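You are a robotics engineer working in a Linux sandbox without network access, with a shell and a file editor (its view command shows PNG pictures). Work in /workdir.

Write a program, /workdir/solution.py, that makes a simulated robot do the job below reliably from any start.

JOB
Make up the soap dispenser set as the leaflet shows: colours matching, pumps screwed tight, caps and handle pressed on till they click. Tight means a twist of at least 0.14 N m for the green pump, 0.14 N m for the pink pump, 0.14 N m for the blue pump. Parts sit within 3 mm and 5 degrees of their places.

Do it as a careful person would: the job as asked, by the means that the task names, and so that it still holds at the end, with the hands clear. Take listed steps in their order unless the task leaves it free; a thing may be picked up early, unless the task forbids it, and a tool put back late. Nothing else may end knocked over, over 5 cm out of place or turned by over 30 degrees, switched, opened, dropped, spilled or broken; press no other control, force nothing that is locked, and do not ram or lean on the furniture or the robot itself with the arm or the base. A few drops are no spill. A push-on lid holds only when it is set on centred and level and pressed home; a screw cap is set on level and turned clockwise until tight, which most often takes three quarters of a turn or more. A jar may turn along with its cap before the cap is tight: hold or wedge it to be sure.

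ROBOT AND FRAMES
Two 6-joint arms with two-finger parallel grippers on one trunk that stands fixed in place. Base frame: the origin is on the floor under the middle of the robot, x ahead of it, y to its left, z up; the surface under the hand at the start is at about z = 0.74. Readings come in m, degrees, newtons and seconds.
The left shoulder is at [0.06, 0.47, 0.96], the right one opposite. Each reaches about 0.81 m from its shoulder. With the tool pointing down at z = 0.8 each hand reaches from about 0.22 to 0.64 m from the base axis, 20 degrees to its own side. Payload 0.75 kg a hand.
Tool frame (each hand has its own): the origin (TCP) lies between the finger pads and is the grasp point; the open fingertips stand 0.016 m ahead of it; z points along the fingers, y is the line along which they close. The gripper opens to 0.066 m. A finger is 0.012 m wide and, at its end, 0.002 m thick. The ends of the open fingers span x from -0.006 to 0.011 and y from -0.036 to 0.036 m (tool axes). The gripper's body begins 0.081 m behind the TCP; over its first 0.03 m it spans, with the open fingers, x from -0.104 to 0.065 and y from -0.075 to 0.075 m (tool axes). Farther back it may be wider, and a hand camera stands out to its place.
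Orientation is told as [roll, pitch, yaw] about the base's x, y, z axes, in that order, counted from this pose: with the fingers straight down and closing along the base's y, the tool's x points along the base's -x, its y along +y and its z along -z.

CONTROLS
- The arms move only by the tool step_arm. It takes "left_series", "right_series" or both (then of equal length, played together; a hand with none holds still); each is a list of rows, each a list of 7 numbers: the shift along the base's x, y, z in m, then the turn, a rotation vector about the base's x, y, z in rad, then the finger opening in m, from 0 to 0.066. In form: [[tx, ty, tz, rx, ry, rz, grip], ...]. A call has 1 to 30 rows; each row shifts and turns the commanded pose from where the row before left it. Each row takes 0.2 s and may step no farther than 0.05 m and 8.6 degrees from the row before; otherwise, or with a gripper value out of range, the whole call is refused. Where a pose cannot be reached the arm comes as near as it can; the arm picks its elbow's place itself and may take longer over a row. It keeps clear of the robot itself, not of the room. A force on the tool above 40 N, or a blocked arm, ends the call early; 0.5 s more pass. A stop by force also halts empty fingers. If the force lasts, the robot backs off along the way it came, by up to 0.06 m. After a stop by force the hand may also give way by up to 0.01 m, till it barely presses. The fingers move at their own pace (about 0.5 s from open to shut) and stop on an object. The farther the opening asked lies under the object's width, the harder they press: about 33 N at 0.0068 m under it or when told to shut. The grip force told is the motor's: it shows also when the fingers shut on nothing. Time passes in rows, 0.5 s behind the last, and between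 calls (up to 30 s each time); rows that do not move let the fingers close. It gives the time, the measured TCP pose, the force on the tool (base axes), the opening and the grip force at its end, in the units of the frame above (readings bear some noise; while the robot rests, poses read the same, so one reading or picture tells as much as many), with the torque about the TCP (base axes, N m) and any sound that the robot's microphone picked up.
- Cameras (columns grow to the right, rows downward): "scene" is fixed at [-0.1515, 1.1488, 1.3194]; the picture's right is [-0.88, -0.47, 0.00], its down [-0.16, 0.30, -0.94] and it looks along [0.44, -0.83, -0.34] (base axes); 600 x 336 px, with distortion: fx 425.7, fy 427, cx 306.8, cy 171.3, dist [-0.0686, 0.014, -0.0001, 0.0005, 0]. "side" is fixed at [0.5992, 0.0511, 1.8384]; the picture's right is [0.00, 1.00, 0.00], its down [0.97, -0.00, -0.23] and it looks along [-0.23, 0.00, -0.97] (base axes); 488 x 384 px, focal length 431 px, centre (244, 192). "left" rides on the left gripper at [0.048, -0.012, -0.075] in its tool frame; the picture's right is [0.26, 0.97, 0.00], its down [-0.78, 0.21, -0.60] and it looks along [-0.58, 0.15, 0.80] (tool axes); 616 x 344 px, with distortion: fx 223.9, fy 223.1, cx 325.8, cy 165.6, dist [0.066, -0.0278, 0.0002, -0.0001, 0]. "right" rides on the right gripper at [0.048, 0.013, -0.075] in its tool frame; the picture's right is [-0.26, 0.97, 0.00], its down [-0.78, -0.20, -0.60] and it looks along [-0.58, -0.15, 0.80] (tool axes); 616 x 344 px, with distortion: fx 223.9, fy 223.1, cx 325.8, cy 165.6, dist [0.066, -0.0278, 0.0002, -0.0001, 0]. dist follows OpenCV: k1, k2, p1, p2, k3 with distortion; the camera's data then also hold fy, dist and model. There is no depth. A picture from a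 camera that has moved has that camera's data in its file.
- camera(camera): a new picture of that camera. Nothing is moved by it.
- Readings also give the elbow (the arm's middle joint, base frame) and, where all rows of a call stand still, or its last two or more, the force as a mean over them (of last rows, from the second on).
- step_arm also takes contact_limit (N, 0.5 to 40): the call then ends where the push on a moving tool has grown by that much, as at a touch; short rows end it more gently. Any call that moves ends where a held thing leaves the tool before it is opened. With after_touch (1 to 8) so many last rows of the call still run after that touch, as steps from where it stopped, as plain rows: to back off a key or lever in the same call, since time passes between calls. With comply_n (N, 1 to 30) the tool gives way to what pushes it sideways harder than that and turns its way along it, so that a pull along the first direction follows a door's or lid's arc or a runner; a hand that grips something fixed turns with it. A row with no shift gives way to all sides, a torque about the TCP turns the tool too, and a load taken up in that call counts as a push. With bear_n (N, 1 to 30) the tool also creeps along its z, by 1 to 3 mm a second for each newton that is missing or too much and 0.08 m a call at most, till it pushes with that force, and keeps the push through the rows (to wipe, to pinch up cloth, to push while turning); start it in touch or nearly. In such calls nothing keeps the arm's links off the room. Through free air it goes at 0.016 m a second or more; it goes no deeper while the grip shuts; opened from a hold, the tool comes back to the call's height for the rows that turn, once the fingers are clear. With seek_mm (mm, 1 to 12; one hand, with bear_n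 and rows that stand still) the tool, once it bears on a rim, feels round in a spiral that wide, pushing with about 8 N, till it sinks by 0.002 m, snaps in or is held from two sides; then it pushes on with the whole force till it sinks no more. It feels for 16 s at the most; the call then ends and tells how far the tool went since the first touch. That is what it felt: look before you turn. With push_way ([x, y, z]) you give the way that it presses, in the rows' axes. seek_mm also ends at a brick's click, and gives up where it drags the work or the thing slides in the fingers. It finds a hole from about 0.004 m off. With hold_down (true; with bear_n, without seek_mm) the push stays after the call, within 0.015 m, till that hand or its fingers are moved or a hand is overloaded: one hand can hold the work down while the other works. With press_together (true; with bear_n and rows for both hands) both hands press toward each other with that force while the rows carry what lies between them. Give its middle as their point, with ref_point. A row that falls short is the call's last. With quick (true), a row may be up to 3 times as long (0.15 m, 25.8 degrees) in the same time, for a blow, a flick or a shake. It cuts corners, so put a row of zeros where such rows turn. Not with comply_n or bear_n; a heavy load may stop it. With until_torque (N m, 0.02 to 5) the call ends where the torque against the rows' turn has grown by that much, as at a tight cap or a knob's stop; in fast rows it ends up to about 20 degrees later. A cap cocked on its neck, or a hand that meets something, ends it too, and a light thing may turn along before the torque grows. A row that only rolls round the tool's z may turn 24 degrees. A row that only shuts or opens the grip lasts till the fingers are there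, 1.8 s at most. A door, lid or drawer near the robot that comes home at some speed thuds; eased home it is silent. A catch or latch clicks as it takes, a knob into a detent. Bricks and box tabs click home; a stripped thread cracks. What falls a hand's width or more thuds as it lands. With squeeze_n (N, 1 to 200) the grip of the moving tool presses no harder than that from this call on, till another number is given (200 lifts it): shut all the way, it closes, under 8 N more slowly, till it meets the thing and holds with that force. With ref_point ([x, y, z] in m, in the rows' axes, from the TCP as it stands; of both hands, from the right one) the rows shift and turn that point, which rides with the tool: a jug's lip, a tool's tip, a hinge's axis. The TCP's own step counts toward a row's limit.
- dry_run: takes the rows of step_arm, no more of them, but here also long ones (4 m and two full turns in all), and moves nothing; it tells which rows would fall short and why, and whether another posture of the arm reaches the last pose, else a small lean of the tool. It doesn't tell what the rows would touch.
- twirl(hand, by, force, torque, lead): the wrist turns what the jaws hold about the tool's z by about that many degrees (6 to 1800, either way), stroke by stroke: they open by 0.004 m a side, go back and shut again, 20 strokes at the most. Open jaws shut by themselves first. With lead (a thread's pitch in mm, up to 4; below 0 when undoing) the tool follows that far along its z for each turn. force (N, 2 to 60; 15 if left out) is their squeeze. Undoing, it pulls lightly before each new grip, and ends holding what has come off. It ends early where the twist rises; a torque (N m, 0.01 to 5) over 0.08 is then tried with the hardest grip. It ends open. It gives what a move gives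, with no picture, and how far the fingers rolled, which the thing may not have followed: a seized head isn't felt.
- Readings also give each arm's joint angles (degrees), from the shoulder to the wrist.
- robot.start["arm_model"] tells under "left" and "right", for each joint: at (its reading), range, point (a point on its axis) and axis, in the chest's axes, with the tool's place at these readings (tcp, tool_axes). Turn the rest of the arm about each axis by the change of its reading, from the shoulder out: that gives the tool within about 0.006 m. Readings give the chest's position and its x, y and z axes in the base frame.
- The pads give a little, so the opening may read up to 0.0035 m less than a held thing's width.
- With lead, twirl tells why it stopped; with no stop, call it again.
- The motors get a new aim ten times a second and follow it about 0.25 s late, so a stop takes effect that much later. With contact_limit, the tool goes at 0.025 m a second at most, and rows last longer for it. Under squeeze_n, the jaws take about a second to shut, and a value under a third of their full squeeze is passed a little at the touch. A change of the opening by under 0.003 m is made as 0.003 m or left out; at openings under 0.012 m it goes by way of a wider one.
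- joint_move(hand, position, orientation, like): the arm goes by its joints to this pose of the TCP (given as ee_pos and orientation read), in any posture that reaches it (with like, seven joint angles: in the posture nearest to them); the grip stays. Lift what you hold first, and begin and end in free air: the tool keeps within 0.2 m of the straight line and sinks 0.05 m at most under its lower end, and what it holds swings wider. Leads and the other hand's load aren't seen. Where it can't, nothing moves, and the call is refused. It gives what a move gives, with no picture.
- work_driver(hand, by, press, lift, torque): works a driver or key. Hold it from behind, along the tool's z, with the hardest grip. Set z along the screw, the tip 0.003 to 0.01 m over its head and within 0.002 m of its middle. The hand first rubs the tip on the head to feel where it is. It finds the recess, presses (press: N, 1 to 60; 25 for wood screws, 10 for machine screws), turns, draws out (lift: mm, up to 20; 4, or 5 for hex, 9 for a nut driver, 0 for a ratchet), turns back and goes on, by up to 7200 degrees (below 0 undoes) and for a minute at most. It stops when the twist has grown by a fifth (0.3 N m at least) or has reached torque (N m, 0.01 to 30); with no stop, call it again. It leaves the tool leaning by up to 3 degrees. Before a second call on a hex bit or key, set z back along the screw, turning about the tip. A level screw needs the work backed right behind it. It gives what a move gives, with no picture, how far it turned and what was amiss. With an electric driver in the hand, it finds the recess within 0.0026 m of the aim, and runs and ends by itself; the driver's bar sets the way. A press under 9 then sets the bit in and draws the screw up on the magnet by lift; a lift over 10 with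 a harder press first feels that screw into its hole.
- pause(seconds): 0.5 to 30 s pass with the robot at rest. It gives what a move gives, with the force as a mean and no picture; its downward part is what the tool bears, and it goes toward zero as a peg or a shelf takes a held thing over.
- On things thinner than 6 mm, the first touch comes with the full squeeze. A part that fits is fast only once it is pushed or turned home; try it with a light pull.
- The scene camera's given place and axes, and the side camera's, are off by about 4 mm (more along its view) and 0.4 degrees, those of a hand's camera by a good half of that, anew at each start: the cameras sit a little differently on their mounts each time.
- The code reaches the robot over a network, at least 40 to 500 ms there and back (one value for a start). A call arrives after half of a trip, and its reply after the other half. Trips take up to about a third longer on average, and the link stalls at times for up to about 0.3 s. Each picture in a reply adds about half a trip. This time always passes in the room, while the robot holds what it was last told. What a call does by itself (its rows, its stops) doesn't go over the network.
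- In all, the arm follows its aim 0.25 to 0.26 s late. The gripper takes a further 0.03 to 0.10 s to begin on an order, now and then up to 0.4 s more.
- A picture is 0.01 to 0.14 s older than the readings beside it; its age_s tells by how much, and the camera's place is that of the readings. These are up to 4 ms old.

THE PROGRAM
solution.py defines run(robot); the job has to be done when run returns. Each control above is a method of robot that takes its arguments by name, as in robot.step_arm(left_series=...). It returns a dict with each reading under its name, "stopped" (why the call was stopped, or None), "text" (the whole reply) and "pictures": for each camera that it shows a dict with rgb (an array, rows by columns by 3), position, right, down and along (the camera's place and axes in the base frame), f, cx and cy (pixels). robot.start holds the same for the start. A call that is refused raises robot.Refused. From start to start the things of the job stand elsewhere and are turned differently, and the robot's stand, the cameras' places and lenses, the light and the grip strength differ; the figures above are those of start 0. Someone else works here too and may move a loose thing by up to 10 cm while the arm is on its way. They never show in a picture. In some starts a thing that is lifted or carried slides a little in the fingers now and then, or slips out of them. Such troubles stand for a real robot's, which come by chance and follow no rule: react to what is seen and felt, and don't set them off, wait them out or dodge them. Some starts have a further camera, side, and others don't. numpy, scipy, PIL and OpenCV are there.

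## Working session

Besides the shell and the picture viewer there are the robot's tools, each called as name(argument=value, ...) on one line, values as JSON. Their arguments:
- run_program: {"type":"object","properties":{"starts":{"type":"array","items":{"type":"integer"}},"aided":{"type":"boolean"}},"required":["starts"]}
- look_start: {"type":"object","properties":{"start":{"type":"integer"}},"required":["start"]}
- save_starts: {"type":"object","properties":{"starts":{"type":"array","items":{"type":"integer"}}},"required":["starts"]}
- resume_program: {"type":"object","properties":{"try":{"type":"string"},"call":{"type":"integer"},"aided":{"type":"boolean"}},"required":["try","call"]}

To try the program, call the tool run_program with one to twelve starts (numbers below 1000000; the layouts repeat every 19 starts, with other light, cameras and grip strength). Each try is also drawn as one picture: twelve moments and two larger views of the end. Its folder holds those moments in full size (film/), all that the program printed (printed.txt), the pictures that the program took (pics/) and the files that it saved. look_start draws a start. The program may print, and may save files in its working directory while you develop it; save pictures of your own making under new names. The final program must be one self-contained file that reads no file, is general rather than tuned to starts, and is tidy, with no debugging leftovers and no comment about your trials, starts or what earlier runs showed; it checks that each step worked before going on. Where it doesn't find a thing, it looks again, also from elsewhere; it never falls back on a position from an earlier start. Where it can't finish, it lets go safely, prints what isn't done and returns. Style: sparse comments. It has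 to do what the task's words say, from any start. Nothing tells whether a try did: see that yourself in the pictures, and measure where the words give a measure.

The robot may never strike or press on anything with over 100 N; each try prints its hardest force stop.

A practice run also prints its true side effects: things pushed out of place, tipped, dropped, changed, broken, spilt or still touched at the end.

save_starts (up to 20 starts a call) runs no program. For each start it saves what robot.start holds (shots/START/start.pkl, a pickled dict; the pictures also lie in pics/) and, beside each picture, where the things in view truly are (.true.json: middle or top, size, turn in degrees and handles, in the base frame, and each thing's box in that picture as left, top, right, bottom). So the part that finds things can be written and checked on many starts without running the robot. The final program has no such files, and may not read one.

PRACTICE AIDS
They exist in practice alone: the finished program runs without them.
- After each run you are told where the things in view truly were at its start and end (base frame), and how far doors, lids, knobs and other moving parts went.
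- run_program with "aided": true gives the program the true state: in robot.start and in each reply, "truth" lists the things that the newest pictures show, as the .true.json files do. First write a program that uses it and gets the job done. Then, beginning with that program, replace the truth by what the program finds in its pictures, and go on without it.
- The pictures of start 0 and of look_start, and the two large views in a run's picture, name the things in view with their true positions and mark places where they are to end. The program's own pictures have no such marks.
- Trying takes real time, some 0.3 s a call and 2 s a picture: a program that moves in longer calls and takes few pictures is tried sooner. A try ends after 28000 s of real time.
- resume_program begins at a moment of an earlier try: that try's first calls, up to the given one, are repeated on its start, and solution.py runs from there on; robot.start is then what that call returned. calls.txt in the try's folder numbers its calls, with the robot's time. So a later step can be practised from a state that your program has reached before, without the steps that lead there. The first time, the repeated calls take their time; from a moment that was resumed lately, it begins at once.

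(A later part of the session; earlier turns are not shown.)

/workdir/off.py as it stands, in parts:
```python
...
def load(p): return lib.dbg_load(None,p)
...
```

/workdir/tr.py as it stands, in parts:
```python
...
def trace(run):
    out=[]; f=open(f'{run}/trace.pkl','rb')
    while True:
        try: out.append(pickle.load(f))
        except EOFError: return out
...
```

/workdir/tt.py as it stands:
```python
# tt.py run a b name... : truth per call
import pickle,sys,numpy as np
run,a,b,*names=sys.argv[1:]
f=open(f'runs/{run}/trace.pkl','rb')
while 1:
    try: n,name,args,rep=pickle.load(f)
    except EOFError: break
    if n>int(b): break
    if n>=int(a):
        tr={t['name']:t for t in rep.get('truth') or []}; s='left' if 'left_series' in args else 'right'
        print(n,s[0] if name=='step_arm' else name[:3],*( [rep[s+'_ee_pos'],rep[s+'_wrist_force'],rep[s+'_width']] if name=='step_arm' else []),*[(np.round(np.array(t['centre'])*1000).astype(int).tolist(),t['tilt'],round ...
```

run_program(starts=[78,79,80,81,83,85,86,87,88,89,63,122], aided=true)

```text
start 78: the program ran to its end; ended at 1135 s after 521 calls; force stops 0; side effects: none; picture: runs/032_start78/film.png
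truly, at the start (base frame, m): green bottle middle [0.346, 0.172, 0.802], turned 30.0 degrees; pink bottle middle [0.539, 0.214, 0.802], turned -51.0 degrees; blue bottle middle [0.439, 0.083, 0.802], turned -61.0 degrees; price ticket middle [0.46, 0.0, 0.77], turned -90.0 degrees; green pump middle [0.42, -0.22, 0.823], turned -90.0 degrees; green cap middle [0.31, -0.363, 0.767], turned 85.0 degrees; pink pump middle [0.42, -0.295, 0.823], turned -90.0 degrees; pink cap middle [0.513, -0.121, 0.767], turned -81.0 degrees; blue pump middle [0.42, -0.37, 0.823], turned -90.0 degrees; blue cap middle [0.499, -0.252, 0.767], turned -84.0 degrees; carrying handle middle [0.455, 0.25, 0.843], turned -90.0 degrees; bottle carrier middle [0.304, -0.02, 0.766], turned -90.0 degrees; pump board middle [0.385, -0.02, 0.788], turned -90.0 degrees; leaflet middle [0.704, -0.007, 0.873], turned -90.0 degrees
truly, at the end (base frame, m): green bottle middle [0.311, 0.036, 0.808], turned -87.0 degrees; pink bottle middle [0.31, -0.021, 0.808], turned -91.0 degrees; blue bottle middle [0.308, -0.079, 0.808], turned -93.0 degrees; price ticket middle [0.271, -0.021, 0.776], turned -91.0 degrees; green pump middle [0.311, 0.036, 0.834], turned -162.0 degrees; green cap middle [0.311, 0.036, 0.884], turned 128.0 degrees; pink pump middle [0.31, -0.021, 0.834], turned -84.0 degrees; pink cap middle [0.31, -0.021, 0.884], turned -62.0 degrees; blue pump middle [0.308, -0.079, 0.834], turned -76.0 degrees; blue cap middle [0.308, -0.079, 0.884], turned -30.0 degrees; carrying handle middle [0.309, -0.022, 0.85], turned -91.0 degrees
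The set is made up.

start 79: the program ran to its end; ended at 1376 s after 550 calls; force stops 0; side effects: none; picture: runs/032_start79/film.png
truly, at the start (base frame, m): green bottle middle [0.483, 0.055, 0.802], turned -175.0 degrees; pink bottle middle [0.398, 0.294, 0.802], turned -130.0 degrees; blue bottle middle [0.389, 0.137, 0.802], turned 116.0 degrees; price ticket middle [0.46, -0.05, 0.77], turned -90.0 degrees; green pump middle [0.42, -0.27, 0.823], turned -90.0 degrees; green cap middle [0.463, -0.49, 0.767], turned 163.0 degrees; pink pump middle [0.42, -0.345, 0.823], turned -90.0 degrees; pink cap middle [0.438, -0.155, 0.767], turned 74.0 degrees; blue pump middle [0.42, -0.42, 0.823], turned -90.0 degrees; blue cap middle [0.387, -0.494, 0.767], turned 10.0 degrees; carrying handle middle [0.455, 0.2, 0.843], turned -90.0 degrees; bottle carrier middle [0.304, -0.07, 0.766], turned -90.0 degrees; pump board middle [0.385, -0.07, 0.788], turned -90.0 degrees
truly, at the end (base frame, m): green bottle middle [0.324, -0.001, 0.808], turned -94.0 degrees; pink bottle middle [0.322, -0.059, 0.808], turned -93.0 degrees; blue bottle middle [0.321, -0.118, 0.808], turned -91.0 degrees; price ticket middle [0.284, -0.058, 0.776], turned -92.0 degrees; green pump middle [0.324, -0.001, 0.834], turned 70.0 degrees; green cap middle [0.324, -0.001, 0.884], turned -99.0 degrees; pink pump middle [0.322, -0.059, 0.834], turned 23.0 degrees; pink cap middle [0.322, -0.059, 0.884], turned 89.0 degrees; blue pump middle [0.321, -0.117, 0.834], turned 151.0 degrees; blue cap middle [0.321, -0.117, 0.884], turned -5.0 degrees; carrying handle middle [0.322, -0.059, 0.85], turned -92.0 degrees; orange lead middle [0.49, 0.574, 0.743]
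The set is made up.

start 80: the program ran to its end; ended at 1279 s after 574 calls; force stops 0; side effects: none; picture: runs/032_start80/film.png
truly, at the start (base frame, m): green bottle middle [0.543, 0.056, 0.802], turned -46.0 degrees; pink bottle middle [0.487, 0.184, 0.802], turned 79.0 degrees; blue bottle middle [0.311, 0.254, 0.802], turned -118.0 degrees; price ticket middle [0.46, 0.1, 0.77], turned -90.0 degrees; green pump middle [0.42, -0.12, 0.823], turned -90.0 degrees; green cap middle [0.486, -0.086, 0.767], turned 30.0 degrees; pink pump middle [0.42, -0.195, 0.823], turned -90.0 degrees; pink cap middle [0.34, -0.196, 0.767], turned -12.0 degrees; blue pump middle [0.42, -0.27, 0.823], turned -90.0 degrees; blue cap middle [0.317, -0.34, 0.767], turned -146.0 degrees; carrying handle middle [0.455, 0.35, 0.843], turned -90.0 degrees; bottle carrier middle [0.304, 0.08, 0.766], turned -90.0 degrees; pump board middle [0.385, 0.08, 0.788], turned -90.0 degrees; leaflet middle [0.712, 0.115, 0.873], turned -86.0 degrees
truly, at the end (base frame, m): green bottle middle [0.309, 0.136, 0.808], turned -94.0 degrees; pink bottle middle [0.307, 0.078, 0.808], turned -93.0 degrees; blue bottle middle [0.305, 0.02, 0.808], turned -93.0 degrees; price ticket middle [0.269, 0.079, 0.776], turned -92.0 degrees; green pump middle [0.309, 0.136, 0.834], turned -111.0 degrees; green cap middle [0.309, 0.136, 0.884], turned -33.0 degrees; pink pump middle [0.307, 0.078, 0.834], turned 144.0 degrees; pink cap middle [0.307, 0.078, 0.884], turned 25.0 degrees; blue pump middle [0.305, 0.02, 0.834], turned -17.0 degrees; blue cap middle [0.305, 0.02, 0.884], turned -115.0 degrees; carrying handle middle [0.307, 0.078, 0.85], turned -92.0 degrees
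The set is made up.

start 81: the program ran to its end; ended at 1349 s after 561 calls; force stops 0; side effects: none; picture: runs/032_start81/film.png
truly, at the start (base frame, m): green bottle middle [0.464, -0.209, 0.802], turned 63.0 degrees; pink bottle middle [0.513, 0.188, 0.802], turned -78.0 degrees; blue bottle middle [0.404, 0.185, 0.802], turned -7.0 degrees; price ticket middle [0.46, -0.1, 0.77], turned -90.0 degrees; green pump middle [0.42, -0.32, 0.823], turned -90.0 degrees; green cap middle [0.391, -0.104, 0.767], turned 1.0 degrees; pink pump middle [0.42, -0.395, 0.823], turned -90.0 degrees; pink cap middle [0.296, -0.266, 0.767], turned -174.0 degrees; blue pump middle [0.42, -0.47, 0.823], turned -90.0 degrees; blue cap middle [0.274, -0.529, 0.767], turned -166.0 degrees; carrying handle middle [0.455, 0.15, 0.843], turned -90.0 degrees; bottle carrier middle [0.304, -0.12, 0.766], turned -90.0 degrees; pump board middle [0.385, -0.12, 0.788], turned -90.0 degrees
truly, at the end (base frame, m): green bottle middle [0.314, -0.063, 0.808], turned -93.0 degrees; pink bottle middle [0.313, -0.122, 0.808], turned -92.0 degrees; blue bottle middle [0.311, -0.179, 0.808], turned -95.0 degrees; price ticket middle [0.275, -0.12, 0.776], turned -92.0 degrees; green pump middle [0.314, -0.063, 0.834], turned 114.0 degrees; green cap middle [0.314, -0.063, 0.884], turned -54.0 degrees; pink pump middle [0.313, -0.122, 0.834], turned -119.0 degrees; pink cap middle [0.313, -0.122, 0.884], turned 126.0 degrees; blue pump middle [0.311, -0.179, 0.834], turned -163.0 degrees; blue cap middle [0.311, -0.179, 0.884], turned -104.0 degrees; carrying handle middle [0.313, -0.121, 0.85], turned -92.0 degrees; orange lead middle [0.49, 0.524, 0.743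]
The set is made up.

start 83: the program ran to its end; ended at 1348 s after 573 calls; force stops 0; side effects: none; picture: runs/032_start83/film.png
truly, at the start (base frame, m): green bottle middle [0.484, 0.196, 0.802], turned 53.0 degrees; pink bottle middle [0.636, 0.252, 0.802], turned -129.0 degrees; blue bottle middle [0.451, 0.375, 0.802], turned -35.0 degrees; price ticket middle [0.56, -0.05, 0.77], turned -90.0 degrees; green pump middle [0.52, -0.27, 0.823], turned -90.0 degrees; green cap middle [0.4, -0.472, 0.767], turned 134.0 degrees; pink pump middle [0.52, -0.345, 0.823], turned -90.0 degrees; pink cap middle [0.583, -0.368, 0.767], turned 56.0 degrees; blue pump middle [0.52, -0.42, 0.823], turned -90.0 degrees; blue cap middle [0.55, -0.185, 0.767], turned 171.0 degrees; carrying handle middle [0.555, 0.2, 0.843], turned -90.0 degrees; bottle carrier middle [0.404, -0.07, 0.766], turned -90.0 degrees; pump board middle [0.485, -0.07, 0.788], turned -90.0 degrees
truly, at the end (base frame, m): green bottle middle [0.411, -0.012, 0.808], turned -91.0 degrees; pink bottle middle [0.411, -0.07, 0.808], turned -90.0 degrees; blue bottle middle [0.41, -0.129, 0.808], turned -91.0 degrees; price ticket middle [0.372, -0.07, 0.776], turned -91.0 degrees; green pump middle [0.411, -0.012, 0.834], turned -169.0 degrees; green cap middle [0.411, -0.012, 0.884], turned -173.0 degrees; pink pump middle [0.411, -0.07, 0.834], turned -35.0 degrees; pink cap middle [0.411, -0.07, 0.884], turned 107.0 degrees; blue pump middle [0.41, -0.129, 0.834], turned 129.0 degrees; blue cap middle [0.41, -0.129, 0.884], turned 159.0 degrees; carrying handle middle [0.41, -0.07, 0.85], turned -91.0 degrees
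The set is made up.

start 85: the program ran to its end; ended at 3571 s after 535 calls; force stops 0; side effects: none; picture: runs/032_start85/film.png
truly, at the start (base frame, m): green bottle middle [0.368, 0.17, 0.802], turned -56.0 degrees; pink bottle middle [0.636, 0.217, 0.802], turned 55.0 degrees; blue bottle middle [0.395, 0.383, 0.802], turned -144.0 degrees; price ticket middle [0.56, 0.0, 0.77], turned -90.0 degrees; green pump middle [0.52, -0.22, 0.823], turned -90.0 degrees; green cap middle [0.405, -0.314, 0.767], turned 41.0 degrees; pink pump middle [0.52, -0.295, 0.823], turned -90.0 degrees; pink cap middle [0.476, -0.045, 0.767], turned 87.0 degrees; blue pump middle [0.52, -0.37, 0.823], turned -90.0 degrees; blue cap middle [0.443, -0.381, 0.767], turned -135.0 degrees; carrying handle middle [0.555, 0.25, 0.843], turned -90.0 degrees; bottle carrier middle [0.404, -0.02, 0.766], turned -90.0 degrees; pump board middle [0.485, -0.02, 0.788], turned -90.0 degrees
truly, at the end (base frame, m): green bottle middle [0.409, 0.037, 0.808], turned -88.0 degrees; pink bottle middle [0.408, -0.02, 0.808], turned -89.0 degrees; blue bottle middle [0.418, -0.081, 0.822], turned 143.0 degrees; price ticket middle [0.56, 0.0, 0.77], turned -90.0 degrees; green pump middle [0.409, 0.037, 0.834], turned -76.0 degrees; green cap middle [0.405, -0.314, 0.767], turned 41.0 degrees; pink pump middle [0.408, -0.02, 0.834], turned -159.0 degrees; pink cap middle [0.476, -0.045, 0.767], turned 87.0 degrees; blue pump middle [0.424, -0.082, 0.853], turned -88.0 degrees; blue cap middle [0.443, -0.381, 0.767], turned -135.0 degrees; carrying handle middle [0.41, 0.24, 0.755], turned -179.0 degrees
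Stopped: the blue pump was not found. Not done: blue pump, green cap, pink cap, blue cap, ticket, handle.

start 86: the program ran to its end; ended at 1240 s after 517 calls; force stops 0; side effects: none; picture: runs/032_start86/film.png
truly, at the start (base frame, m): green bottle middle [0.337, 0.257, 0.802], turned -52.0 degrees; pink bottle middle [0.413, 0.068, 0.802], turned 91.0 degrees; blue bottle middle [0.355, 0.378, 0.802], turned 33.0 degrees; price ticket middle [0.46, 0.0, 0.77], turned -90.0 degrees; green pump middle [0.42, -0.22, 0.823], turned -90.0 degrees; green cap middle [0.262, -0.191, 0.767], turned -164.0 degrees; pink pump middle [0.42, -0.295, 0.823], turned -90.0 degrees; pink cap middle [0.267, -0.39, 0.767], turned 82.0 degrees; blue pump middle [0.42, -0.37, 0.823], turned -90.0 degrees; blue cap middle [0.524, -0.231, 0.767], turned -89.0 degrees; carrying handle middle [0.455, 0.25, 0.843], turned -90.0 degrees; bottle carrier middle [0.304, -0.02, 0.766], turned -90.0 degrees; pump board middle [0.385, -0.02, 0.788], turned -90.0 degrees; leaflet middle [0.716, -0.113, 0.873], turned -99.0 degrees
truly, at the end (base frame, m): green bottle middle [0.31, 0.038, 0.808], turned -89.0 degrees; pink bottle middle [0.307, -0.019, 0.808], turned -91.0 degrees; blue bottle middle [0.306, -0.078, 0.808], turned -92.0 degrees; price ticket middle [0.27, -0.018, 0.776], turned -92.0 degrees; green pump middle [0.31, 0.038, 0.834], turned -95.0 degrees; green cap middle [0.31, 0.038, 0.884], turned -173.0 degrees; pink pump middle [0.307, -0.019, 0.834], turned 134.0 degrees; pink cap middle [0.307, -0.019, 0.884], turned 108.0 degrees; blue pump middle [0.306, -0.078, 0.834], turned -122.0 degrees; blue cap middle [0.306, -0.078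, 0.884], turned -71.0 degrees; carrying handle middle [0.308, -0.019, 0.85], turned -92.0 degrees; orange lead middle [0.49, 0.624, 0.743]
The set is made up.

start 87: the program ran to its end; ended at 1313 s after 527 calls; force stops 0; side effects: none; picture: runs/032_start87/film.png
truly, at the start (base frame, m): green bottle middle [0.392, 0.088, 0.802], turned -22.0 degrees; pink bottle middle [0.332, 0.403, 0.802], turned 72.0 degrees; blue bottle middle [0.388, 0.268, 0.802], turned 49.0 degrees; price ticket middle [0.46, 0.0, 0.77], turned -90.0 degrees; green pump middle [0.42, -0.22, 0.823], turned -90.0 degrees; green cap middle [0.403, -0.083, 0.767], turned -157.0 degrees; pink pump middle [0.42, -0.295, 0.823], turned -90.0 degrees; pink cap middle [0.348, -0.464, 0.767], turned -32.0 degrees; blue pump middle [0.42, -0.37, 0.823], turned -90.0 degrees; blue cap middle [0.482, -0.282, 0.767], turned -130.0 degrees; carrying handle middle [0.455, 0.25, 0.843], turned -90.0 degrees; bottle carrier middle [0.304, -0.02, 0.766], turned -90.0 degrees; pump board middle [0.385, -0.02, 0.788], turned -90.0 degrees; leaflet middle [0.701, -0.092, 0.873], turned -93.0 degrees
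truly, at the end (base frame, m): green bottle middle [0.312, 0.037, 0.808], turned -94.0 degrees; pink bottle middle [0.309, -0.021, 0.808], turned -93.0 degrees; blue bottle middle [0.306, -0.079, 0.808], turned -94.0 degrees; price ticket middle [0.271, -0.019, 0.776], turned -93.0 degrees; green pump middle [0.312, 0.037, 0.834], turned -131.0 degrees; green cap middle [0.312, 0.037, 0.884], turned -127.0 degrees; pink pump middle [0.309, -0.021, 0.834], turned 180.0 degrees; pink cap middle [0.309, -0.021, 0.884], turned 26.0 degrees; blue pump middle [0.306, -0.079, 0.834], turned -140.0 degrees; blue cap middle [0.306, -0.079, 0.884], turned -49.0 degrees; carrying handle middle [0.309, -0.02, 0.85], turned -92.0 degrees; orange lead middle [0.49, 0.624, 0.743]
The set is made up.

start 88: the program ran to its end; ended at 1168 s after 517 calls; force stops 0; side effects: none; picture: runs/032_start88/film.png
truly, at the start (base frame, m): green bottle middle [0.356, 0.359, 0.802], turned 105.0 degrees; pink bottle middle [0.362, 0.189, 0.802], turned -135.0 degrees; blue bottle middle [0.446, 0.362, 0.802], turned 137.0 degrees; price ticket middle [0.56, 0.0, 0.77], turned -90.0 degrees; green pump middle [0.52, -0.22, 0.823], turned -90.0 degrees; green cap middle [0.384, -0.196, 0.767], turned -41.0 degrees; pink pump middle [0.52, -0.295, 0.823], turned -90.0 degrees; pink cap middle [0.445, -0.461, 0.767], turned 95.0 degrees; blue pump middle [0.52, -0.37, 0.823], turned -90.0 degrees; blue cap middle [0.612, -0.217, 0.767], turned -166.0 degrees; carrying handle middle [0.555, 0.25, 0.843], turned -90.0 degrees; bottle carrier middle [0.404, -0.02, 0.766], turned -90.0 degrees; pump board middle [0.485, -0.02, 0.788], turned -90.0 degrees
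truly, at the end (base frame, m): green bottle middle [0.411, 0.039, 0.808], turned -88.0 degrees; pink bottle middle [0.412, -0.019, 0.808], turned -90.0 degrees; blue bottle middle [0.411, -0.076, 0.808], turned -90.0 degrees; price ticket middle [0.373, -0.018, 0.776], turned -91.0 degrees; green pump middle [0.411, 0.039, 0.834], turned 152.0 degrees; green cap middle [0.411, 0.039, 0.884], turned -24.0 degrees; pink pump middle [0.412, -0.019, 0.834], turned 1.0 degrees; pink cap middle [0.412, -0.019, 0.884], turned 142.0 degrees; blue pump middle [0.411, -0.076, 0.834], turned 117.0 degrees; blue cap middle [0.411, -0.076, 0.884], turned -133.0 degrees; carrying handle middle [0.411, -0.018, 0.85], turned -91.0 degrees
The set is made up.

start 89: the program ran to its end; ended at 1246 s after 516 calls; force stops 0; side effects: none; picture: runs/032_start89/film.png
truly, at the start (base frame, m): green bottle middle [0.399, 0.299, 0.802], turned -12.0 degrees; pink bottle middle [0.379, 0.489, 0.802], turned 145.0 degrees; blue bottle middle [0.523, 0.333, 0.802], turned -160.0 degrees; price ticket middle [0.46, 0.1, 0.77], turned -90.0 degrees; green pump middle [0.42, -0.12, 0.823], turned -90.0 degrees; green cap middle [0.359, -0.293, 0.767], turned -130.0 degrees; pink pump middle [0.42, -0.195, 0.823], turned -90.0 degrees; pink cap middle [0.253, -0.343, 0.767], turned -81.0 degrees; blue pump middle [0.42, -0.27, 0.823], turned -90.0 degrees; blue cap middle [0.521, -0.25, 0.767], turned -82.0 degrees; carrying handle middle [0.455, 0.35, 0.843], turned -90.0 degrees; bottle carrier middle [0.304, 0.08, 0.766], turned -90.0 degrees; pump board middle [0.385, 0.08, 0.788], turned -90.0 degrees; leaflet middle [0.688, 0.014, 0.873], turned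 -87.0 degrees
truly, at the end (base frame, m): green bottle middle [0.308, 0.139, 0.808], turned -90.0 degrees; pink bottle middle [0.307, 0.08, 0.808], turned -89.0 degrees; blue bottle middle [0.307, 0.022, 0.808], turned -92.0 degrees; price ticket middle [0.269, 0.081, 0.776], turned -90.0 degrees; green pump middle [0.308, 0.139, 0.834], turned -137.0 degrees; green cap middle [0.308, 0.139, 0.884], turned -30.0 degrees; pink pump middle [0.307, 0.08, 0.834], turned 112.0 degrees; pink cap middle [0.307, 0.08, 0.884], turned -22.0 degrees; blue pump middle [0.307, 0.022, 0.834], turned -158.0 degrees; blue cap middle [0.307, 0.022, 0.884], turned -50.0 degrees; carrying handle middle [0.307, 0.08, 0.85], turned -90.0 degrees
The set is made up.

start 63: the program ran to its end; ended at 1262 s after 564 calls; force stops 0; side effects: none; picture: runs/032_start63/film.png
truly, at the start (base frame, m): green bottle middle [0.477, 0.054, 0.802], turned -68.0 degrees; pink bottle middle [0.627, 0.063, 0.802], turned 104.0 degrees; blue bottle middle [0.384, 0.304, 0.802], turned -34.0 degrees; price ticket middle [0.56, -0.1, 0.77], turned -90.0 degrees; green pump middle [0.52, -0.32, 0.823], turned -90.0 degrees; green cap middle [0.511, -0.094, 0.767], turned -153.0 degrees; pink pump middle [0.52, -0.395, 0.823], turned -90.0 degrees; pink cap middle [0.617, -0.468, 0.767], turned 77.0 degrees; blue pump middle [0.52, -0.47, 0.823], turned -90.0 degrees; blue cap middle [0.556, -0.229, 0.767], turned -3.0 degrees; carrying handle middle [0.555, 0.15, 0.843], turned -90.0 degrees; bottle carrier middle [0.404, -0.12, 0.766], turned -90.0 degrees; pump board middle [0.485, -0.12, 0.788], turned -90.0 degrees
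truly, at the end (base frame, m): green bottle middle [0.408, -0.062, 0.808], turned -93.0 degrees; pink bottle middle [0.406, -0.12, 0.808], turned -92.0 degrees; blue bottle middle [0.406, -0.178, 0.808], turned -91.0 degrees; price ticket middle [0.369, -0.119, 0.776], turned -91.0 degrees; green pump middle [0.408, -0.062, 0.834], turned -67.0 degrees; green cap middle [0.408, -0.062, 0.884], turned -151.0 degrees; pink pump middle [0.406, -0.12, 0.834], turned 150.0 degrees; pink cap middle [0.406, -0.12, 0.884], turned 119.0 degrees; blue pump middle [0.406, -0.178, 0.834], turned 79.0 degrees; blue cap middle [0.406, -0.178, 0.884], turned -2.0 degrees; carrying handle middle [0.407, -0.12, 0.85], turned -91.0 degrees
The set is made up.

start 122: the program ran to its end; ended at 1224 s after 509 calls; force stops 0; side effects: none; picture: runs/032_start122/film.png
truly, at the start (base frame, m): green bottle middle [0.306, 0.549, 0.765], turned -175.0 degrees; pink bottle middle [0.552, 0.141, 0.802], turned 50.0 degrees; blue bottle middle [0.395, 0.184, 0.802], turned -65.0 degrees; price ticket middle [0.51, 0.05, 0.77], turned -90.0 degrees; green pump middle [0.47, -0.17, 0.823], turned -90.0 degrees; green cap middle [0.532, -0.356, 0.767], turned -160.0 degrees; pink pump middle [0.47, -0.245, 0.823], turned -90.0 degrees; pink cap middle [0.363, -0.145, 0.767], turned 33.0 degrees; blue pump middle [0.47, -0.32, 0.823], turned -90.0 degrees; blue cap middle [0.42, -0.413, 0.767], turned -135.0 degrees; carrying handle middle [0.505, 0.3, 0.843], turned -90.0 degrees; bottle carrier middle [0.354, 0.03, 0.766], turned -90.0 degrees; pump board middle [0.435, 0.03, 0.788], turned -90.0 degrees
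truly, at the end (base frame, m): green bottle middle [0.358, 0.089, 0.808], turned -87.0 degrees; pink bottle middle [0.357, 0.032, 0.808], turned -91.0 degrees; blue bottle middle [0.356, -0.027, 0.808], turned -91.0 degrees; price ticket middle [0.32, 0.033, 0.776], turned -91.0 degrees; green pump middle [0.358, 0.089, 0.834], turned 136.0 degrees; green cap middle [0.358, 0.089, 0.884], turned 131.0 degrees; pink pump middle [0.357, 0.032, 0.834], turned -158.0 degrees; pink cap middle [0.357, 0.032, 0.884], turned 53.0 degrees; blue pump middle [0.356, -0.027, 0.834], turned -56.0 degrees; blue cap middle [0.356, -0.027, 0.884], turned -104.0 degrees; carrying handle middle [0.357, 0.032, 0.85], turned -91.0 degrees
The set is made up.
```

```bash
cd /workdir; cp -r dev dev_032; python3 ck.py runs/032_* | cut -c1-150
```

```text
032_start122 tilts {} labels [4, 0, 0] fmax 31 clicks 4
    wedge T-15/223 T-4/223 T-2/293 T9/293 T2/34 T9/35 | final [223, 293, 35]
032_start63 tilts {} labels [-2, -1, 0] fmax 32 clicks 4
    wedge T-13/29 T-11/25 T1/242 F60/242 F119/242 T162/242 T-10/170 T-8/170 | final [26, 242, 170]
     green pump | MISSING handle
032_start78 tilts {} labels [4, 0, -2] fmax 30 clicks 4
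    wedge T-5/285 T0/285 T-22/10 T-18/7 T-11/17 T-9/17 | final [285, 7, 17]
     blue bottle | TROUBLE 87 the blue bottle does not go in
032_start79 tilts {} labels [-2, -1, 1] fmax 36 clicks 4
    wedge F24/165 T30/164 T32/164 T-15/115 T-11/115 F24/241 T37/241 T41/242 | final [164, 116, 242]
032_start80 tilts {} labels [-2, -1, -1] fmax 30 clicks 4
    wedge T-19/344 T-6/343 T1/236 F60/236 F119/236 F164/236 F24/76 F84/76 F145/76 T-32/76 T-30/76 | final [343, 237, 76]
     blue pump | TROUBLE 354 the blue pump is not tight
032_start81 tilts {} labels [-1, 0, -3] fmax 35 clicks 4
    wedge T-11/207 T-9/206 T-13/333 F47/332 F106/333 F164/333 F25/292 T57/292 T84/291 | final [207, 333, 292]
032_start83 tilts {} labels [0, 1, 0] fmax 31 clicks 4
    wedge T-9/282 T-6/283 T-8/55 T-3/55 T-25/224 T-20/221 | final [282, 55, 220]
     green bottle | TROUBLE 40 the green bottle does not go in
032_start85 tilts {'blue bottle': 12, 'blue pump': 12, 'carrying handle': 88} labels [91, 90, 322] fmax 31 clicks 0
    wedge T-2/11 T53/11 T-6/291 T-4/290 | final [12, 290, 129]
     pink pump | MISSING handle
     blue pump | TROUBLE 348 the blue pump is not in its place
     blue pump | TROUBLE 372 the blue pump was not found
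     blue pump | TROUBLE 396 the blue pump was not found
     blue pump | TROUBLE 419 the blue pump was not found
     blue pump | TROUBLE 441 the blue pump was not found
     blue pump | TROUBLE 464 the blue pump was not found
     blue pump | TROUBLE 485 the blue pump was not found
     blue pump | TROUBLE 509 the blue pump was not found
     blue pump | TROUBLE 533 the blue pump was not found
032_start86 tilts {} labels [3, 1, 0] fmax 32 clicks 4
    wedge T18/354 F77/354 T95/354 T0/225 F59/226 F119/225 F164/226 T-10/330 T-8/330 | final [354, 225, 330]
032_start87 tilts {} labels [-2, -1, -2] fmax 31 clicks 4
    wedge T-11/323 F49/322 T57/322 T6/273 F65/273 F125/273 F164/273 T-8/314 T-5/314 | final [323, 273, 314]
     blue bottle | TROUBLE 83 the blue bottle does not go in
032_start88 tilts {} labels [3, 1, 1] fmax 30 clicks 4
    wedge T-6/241 T17/240 T-11/90 T-9/91 T-7/207 T-3/206 | final [240, 91, 207]
032_start89 tilts {} labels [0, 1, -2] fmax 28 clicks 4
    wedge T12/313 F71/313 F130/312 F164/312 T-11/201 T-4/201 T-20/299 T-10/294 | final [313, 201, 294]
```

```bash
cd /workdir && sed -n '/CHECKPOINT blue pump/,$p' runs/032_start85/log.txt | grep -v "truth carrier\|^search" | cut -c1-150 | head -64
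```

```text
CHECKPOINT blue pump 308 time 692.4 22:03:15
fit 308 ['r'] boar:142/178 carr:53/55 tick:10/20 hand:3/66 grbo:10/12 pibo:32/42 blbo:84/100 grpu:48/49 pipu:48/51 pica:32/37
fit 308 ['r'] boar:142/178 carr:53/55 tick:12/20 hand:1/60 grbo:10/12 pibo:32/42 blbo:84/100 grpu:47/48 pipu:48/51 pica:32/37
fit 308 ['r'] boar:140/176 carr:53/55 tick:13/19 hand:4/77 grbo:10/12 pibo:32/42 blbo:85/101 grpu:48/49 pipu:48/51 pica:32/37
fit 308 ['r'] boar:141/177 carr:53/55 tick:12/17 hand:6/71 grbo:10/12 pibo:32/42 blbo:85/101 grpu:48/49 pipu:48/51 pica:32/37
fit 308 ['r'] boar:142/178 carr:53/55 tick:14/26 hand:4/21 grbo:10/12 pibo:32/42 blbo:85/101 grpu:48/49 pipu:48/51 pica:32/37
travel right 1 27 [ 300. -500. 1100.] [-0.95  0.68 -2.28  0.03  0.12  0.06]
travel left 1 33 [ 314.82   58.82 1024.29] [ 0.97 -0.02 -1.68 -0.16  0.16 -0.57]
fit 312 ['l'] boar:59/63 carr:19/19 tick:8/10 grbo:11/12 grpu:25/27
fit 312 ['r', 'l'] boar:187/227 carr:72/74 tick:22/36 hand:72/172 grbo:20/24 pibo:32/42 blbo:84/101 grpu:68/71 pipu:48/50 pica:31/36
fit 312 ['r', 'l'] boar:201/241 carr:72/74 tick:22/36 hand:70/139 grbo:20/24 pibo:32/42 blbo:84/101 grpu:71/74 pipu:49/51 pica:31/36
fit 312 ['r', 'l'] boar:187/227 carr:72/74 tick:22/36 hand:4/64 grbo:20/24 pibo:32/42 blbo:84/101 grpu:73/76 pipu:49/51 pica:31/36
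fit 312 ['r', 'l'] boar:190/230 carr:72/74 tick:22/36 hand:12/101 grbo:20/24 pibo:32/42 blbo:84/101 grpu:73/76 pipu:49/51 pica:31/36
fit 312 ['r', 'l'] boar:201/241 carr:72/74 tick:22/36 hand:63/137 grbo:20/24 pibo:32/42 blbo:84/101 grpu:72/75 pipu:49/51 pica:31/36
travel left 1 35 [ 220.16  444.25 1087.95] [ 0.55 -1.47 -1.74 -0.05  0.49  0.05]
fit 315 ['l'] boar:83/90 carr:11/12 tick:8/12 grbo:5/5 grpu:7/13 pica:4/8
fit 315 ['r', 'l', 'l'] boar:263/310 carr:83/86 tick:30/48 hand:8/82 grbo:25/29 pibo:32/42 blbo:85/101 grpu:80/89 pipu:48/51 pica:34/44
fit 315 ['r', 'l', 'l'] boar:284/332 carr:83/86 tick:30/48 hand:168/258 grbo:25/29 pibo:32/42 blbo:85/101 grpu:80/89 pipu:48/51 pica:34/44
fit 315 ['r', 'l', 'l'] boar:275/323 carr:83/86 tick:30/48 hand:17/124 grbo:25/29 pibo:32/42 blbo:85/101 grpu:80/89 pipu:48/51 pica:34/44
fit 315 ['r', 'l', 'l'] boar:270/318 carr:83/86 tick:30/48 hand:100/249 grbo:25/29 pibo:32/42 blbo:85/101 grpu:75/85 pipu:46/49 pica:34/44
fit 315 ['r', 'l', 'l'] boar:284/332 carr:83/86 tick:30/48 hand:167/256 grbo:25/29 pibo:32/42 blbo:85/101 grpu:80/89 pipu:48/51 pica:34/44
  truth handle true [ -0. 260.   6.] tilt 88 yaw -179.0 est-true [0.3 0.4 0.3] lean 88.1
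plan blue pump 17 right tilt 0 
travel right 3 26 [ 516.88 -372.33  894.49] [ 1.28  0.87  1.92 -0.23 -0.21 -0.13]
fit 317 ['r'] boar:144/151 blpu:75/96
  truth blue pump true [ 110. -350.   74.] tilt 0 yaw -90.0 est-true [-0.5 -0.1  0.2] lean 0.3
   settle [ -1.5  -0.8 -21.9   0.2   0.1   0.1]
   settle [-0.2 -0.8 -5.4  0.1  0.2 -0.4]
   settle [ 0.5 -0.3 -0.8 -0.1 -0.1 -0.1]
   settle [  0.5  -0.3 -16.8  -0.1  -0.1  -0.1]
   settle [-0.   1.2 -3.1  0.1 -0.3  0.1]
   settle [-0.2 -0.5 -0.1 -0.4 -0.1 -0. ]
gripped blue pump 0.0391 30.0 [ 0.1   0.21 -0.41  0.42  0.02  0.1 ]
travel right 2 17 [408.81 -80.12 976.55] [ 0.88 -1.02 -0.15 -0.03 -0.24 -0.44]
travel left 1 27 [320.9   25.02 995.45] [ 0.28 -0.53  1.48 -0.03 -0.21 -0.2 ]
fit 327 ['l', 'r'] boar:214/262 carr:49/51 tick:13/17 hand:14/22 grbo:15/23 pibo:29/35 blbo:89/94 grpu:40/41 pipu:38/40 blpu:102/135 grca:17/27 pica:6
  truth blue pump true [  1. -59. 193.] tilt 1 yaw -60.0 est-true [-0.5  0.1 -0.4] lean 1.0
   settle [ -1.2  -1.4 -10.9  -0.9  -0.    0.4]
   settle [-0.8  1.7 -4.1  0.4 -0.2  0.1]
   settle [ 0.2  0.6  0.9  0.6 -0.5  0.1]
   settle [ -0.5  -0.1 -60.1   0.6  -0.5   0.1]
   settle [  0.3   0.5 -13.1   0.2  -0.1  -0.1]
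   settle [-0.7 -0.7 -2.   0.   0.1 -0. ]
fit 333 ['l', 'r'] boar:177/216 carr:61/65 tick:14/21 grbo:10/10 pibo:17/37 blbo:68/80 grpu:36/40 pipu:38/43 blpu:63/109 grca:16/27 pica:6/6 blca:12/1
  truth blue pump true [ -0. -59. 123.] tilt 1 yaw -60.0 est-true [-0.   0.1  0.3] lean 0.0
   settle [ -1.   -0.3 -21.6   0.2   0.1  -0.1]
   settle [-0.1 -0.8 -5.7 -0.2  0.1  0. ]
   settle [-0.3  0.2 -0.5 -0.1  0.3 -0.1]
enter blue pump [-0.29 -0.63 -4.21] [0.7 1.6 2.5]
lower blue pump [0.53 0.65 7.64] [ 1.3 -0.3 12.9]
travel left 1 28 [ 300.  500. 1100.] [0.08 1.03 0.2  0.13 0.14 0.08]
travel right 2 25 [407.96 -80.64 932.02] [-1.7   0.04 -5.87 -0.25  0.1   0.28]
fit 344 ['r'] boar:59/68 carr:11/39 hand:12/13 grbo:7/7 pibo:22/24 blbo:0/28 grpu:28/29 pipu:43/49 blpu:0/52
confirm blue pump (np.int64(52), np.int64(0)) 0.0
  truth blue pump true [ 14. -62. 104.] tilt 12 yaw -88.0 est-true [-15.1   3.5 -13.8] lean 0.0
travel left 1 27 [347.82  44.38 955.72] [ 1.11  0.82 -2.53  0.37  0.03  0.04]
fit 348 ['l', 'r'] boar:132/181 carr:26/53 tick:9/18 hand:25/31 grbo:36/37 pibo:34/44 blbo:1/45 grpu:59/70 pipu:72/91 blpu:6/96 grca:15/15 blca:5/7
confirm blue pump (np.int64(96), np.int64(6)) 3.7
  truth blue pump true [ 14. -62. 104.] tilt 12 yaw -88.0 est-true [-14.8   3.6 -10.1] lean 1.0
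fit 348 ['l', 'r'] boar:129/178 carr:24/51 tick:8/18 hand:25/31 grbo:34/36 pibo:26/37 blbo:3/55 grpu:57/70 pipu:78/89 blpu:19/110 grca:15/15 blca:5/7
TROUBLE 348 the blue pump is not in its place
fit 348 ['l', 'r'] boar:140/193 carr:29/56 tick:8/18 hand:24/31 grbo:34/36 pibo:33/44 blbo:3/131 grpu:58/70 pipu:73/92 blpu:2/6 grca:15/15 blca:5/7
fit 348 ['l', 'r'] boar:138/191 carr:29/56 tick:8/18 hand:24/31 grbo:34/36 pibo:33/44 blbo:5/133 grpu:57/70 pipu:73/92 blpu:2/5 grca:15/15 blca:5/7
fit 348 ['l', 'r'] boar:135/186 carr:29/56 tick:8/18 hand:24/31 grbo:34/36 pibo:33/44 blbo:4/132 grpu:57/70 pipu:73/92 blpu:7/8 grca:15/15 blca:5/7
```

```bash
cd /workdir && python3 tt.py 032_start85 334 346 "blue bottle" "blue pump" | cut -c1-170; python3 - <<'E'
import pickle,numpy as np
np.set_printoptions(precision=4,suppress=True,linewidth=200)
f=open('/workdir/runs/032_start85/trace.pkl','rb')
while 1:
    n,name,a,r=pickle.load(f)
    if 338<=n<=343 and 'right_series' in a:
        s=np.array(a['right_series']); print(n,len(s),s[:,:6].sum(0),s[-1,6],r['right_orientation'],r['right_joint angles'])
        if n==343: print(np.cumsum(s[:,:6],0)[::2])
    if n>343: break
E
```

```text
334 r [0.4075, -0.0729, 0.8922] [1.3, 1.0, 1.4] 0.0389 ([410, -80, 808], 0, 172) ([409, -78, 857], 1, -60) 
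335 r [0.4076, -0.0738, 0.887] [1.1, 0.9, 1.6] 0.0389 ([410, -80, 808], 0, 172) ([409, -79, 852], 1, -60) 
336 r [0.4071, -0.0741, 0.8777] [0.7, 1.6, 2.5] 0.0389 ([410, -80, 808], 0, 172) ([409, -80, 842], 1, -60) 
337 r [0.4078, -0.0729, 0.8751] [1.3, -0.3, 12.9] 0.0389 ([409, -79, 808], 1, 172) ([409, -79, 840], 1, -60) 
338 r [0.4081, -0.073, 0.8787] [3.3, 3.5, -2.6] 0.0389 ([409, -78, 811], 1, 172) ([410, -79, 843], 1, -60) 
339 r [0.4079, -0.0735, 0.8792] [0.8, 0.8, -3.1] 0.0629 ([406, -76, 815], 6, 172) ([404, -73, 846], 6, -59) 
340 r [0.4081, -0.0735, 0.9338] [-0.4, -0.3, -3.6] 0.0629 ([418, -81, 822], 12, 143) ([424, -82, 853], 12, -88) 
341 l [0.2974, 0.4986, 1.1001] [4.1, -0.6, 2.2] 0.0661 ([418, -81, 822], 12, 143) ([424, -82, 853], 12, -88) 
342 r [0.4045, -0.0731, 0.9346] [-1.2, -0.5, -0.2] 0.0629 ([418, -81, 822], 12, 143) ([424, -82, 853], 12, -88) 
343 r [0.4057, -0.074, 0.9273] [-1.2, -0.4, 1.2] 0.0499 ([418, -81, 822], 12, 143) ([424, -82, 853], 12, -88) 
344 cam ([418, -81, 822], 12, 143) ([424, -82, 853], 12, -88) 
345 r [0.4056, -0.0745, 0.9584] [-0.9, -0.5, -4.1] 0.0499 ([418, -81, 822], 12, 143) ([424, -82, 853], 12, -88) 
346 l [0.3527, 0.0523, 0.9536] [-0.4, 1.2, 1.1] 0.0661 ([418, -81, 822], 12, 143) ([424, -82, 853], 12, -88) 
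338 3 [ 0.0042  0.0045  0.0282  0.0349 -0.0338  0.0016] 0.0 [-0.3, -1.9, 45.1] [48.9, 38.2, 0.0, 67.3, -0.5, 72.6, 3.9]
339 3 [0. 0. 0. 0. 0. 0.] 0.0629 [-0.4, -1.8, 45.1] [48.9, 38.2, 0.0, 67.3, -0.5, 72.8, 3.9]
340 8 [-0.0018 -0.0028  0.0566  0.0004 -0.0006 -0.001 ] 0.0629 [-0.4, -1.6, 45.0] [48.9, 36.0, 0.0, 60.6, -0.6, 81.9, 4.0]
342 30 [-0.0016 -0.0051 -0.0165 -0.1103 -0.0489  2.5507] 0.0629 [-1.0, 1.4, -168.7] [49.1, 35.3, 0.0, 61.7, -0.2, 81.2, -142.3]
343 7 [ 0.0008  0.0002 -0.0064 -0.0104 -0.0124  0.3927] 0.05 [-0.4, 1.5, -145.9] [48.9, 35.6, 0.0, 62.5, -0.1, 80.3, -165.2]
[[ 0.0003  0.0001 -0.0022 -0.0037 -0.0043  0.137 ]
 [ 0.0007  0.0002 -0.0053 -0.0087 -0.0103  0.3273]
 [ 0.0008  0.0002 -0.0064 -0.0104 -0.0124  0.3927]
 [ 0.0008  0.0002 -0.0064 -0.0104 -0.0124  0.3927]]
```

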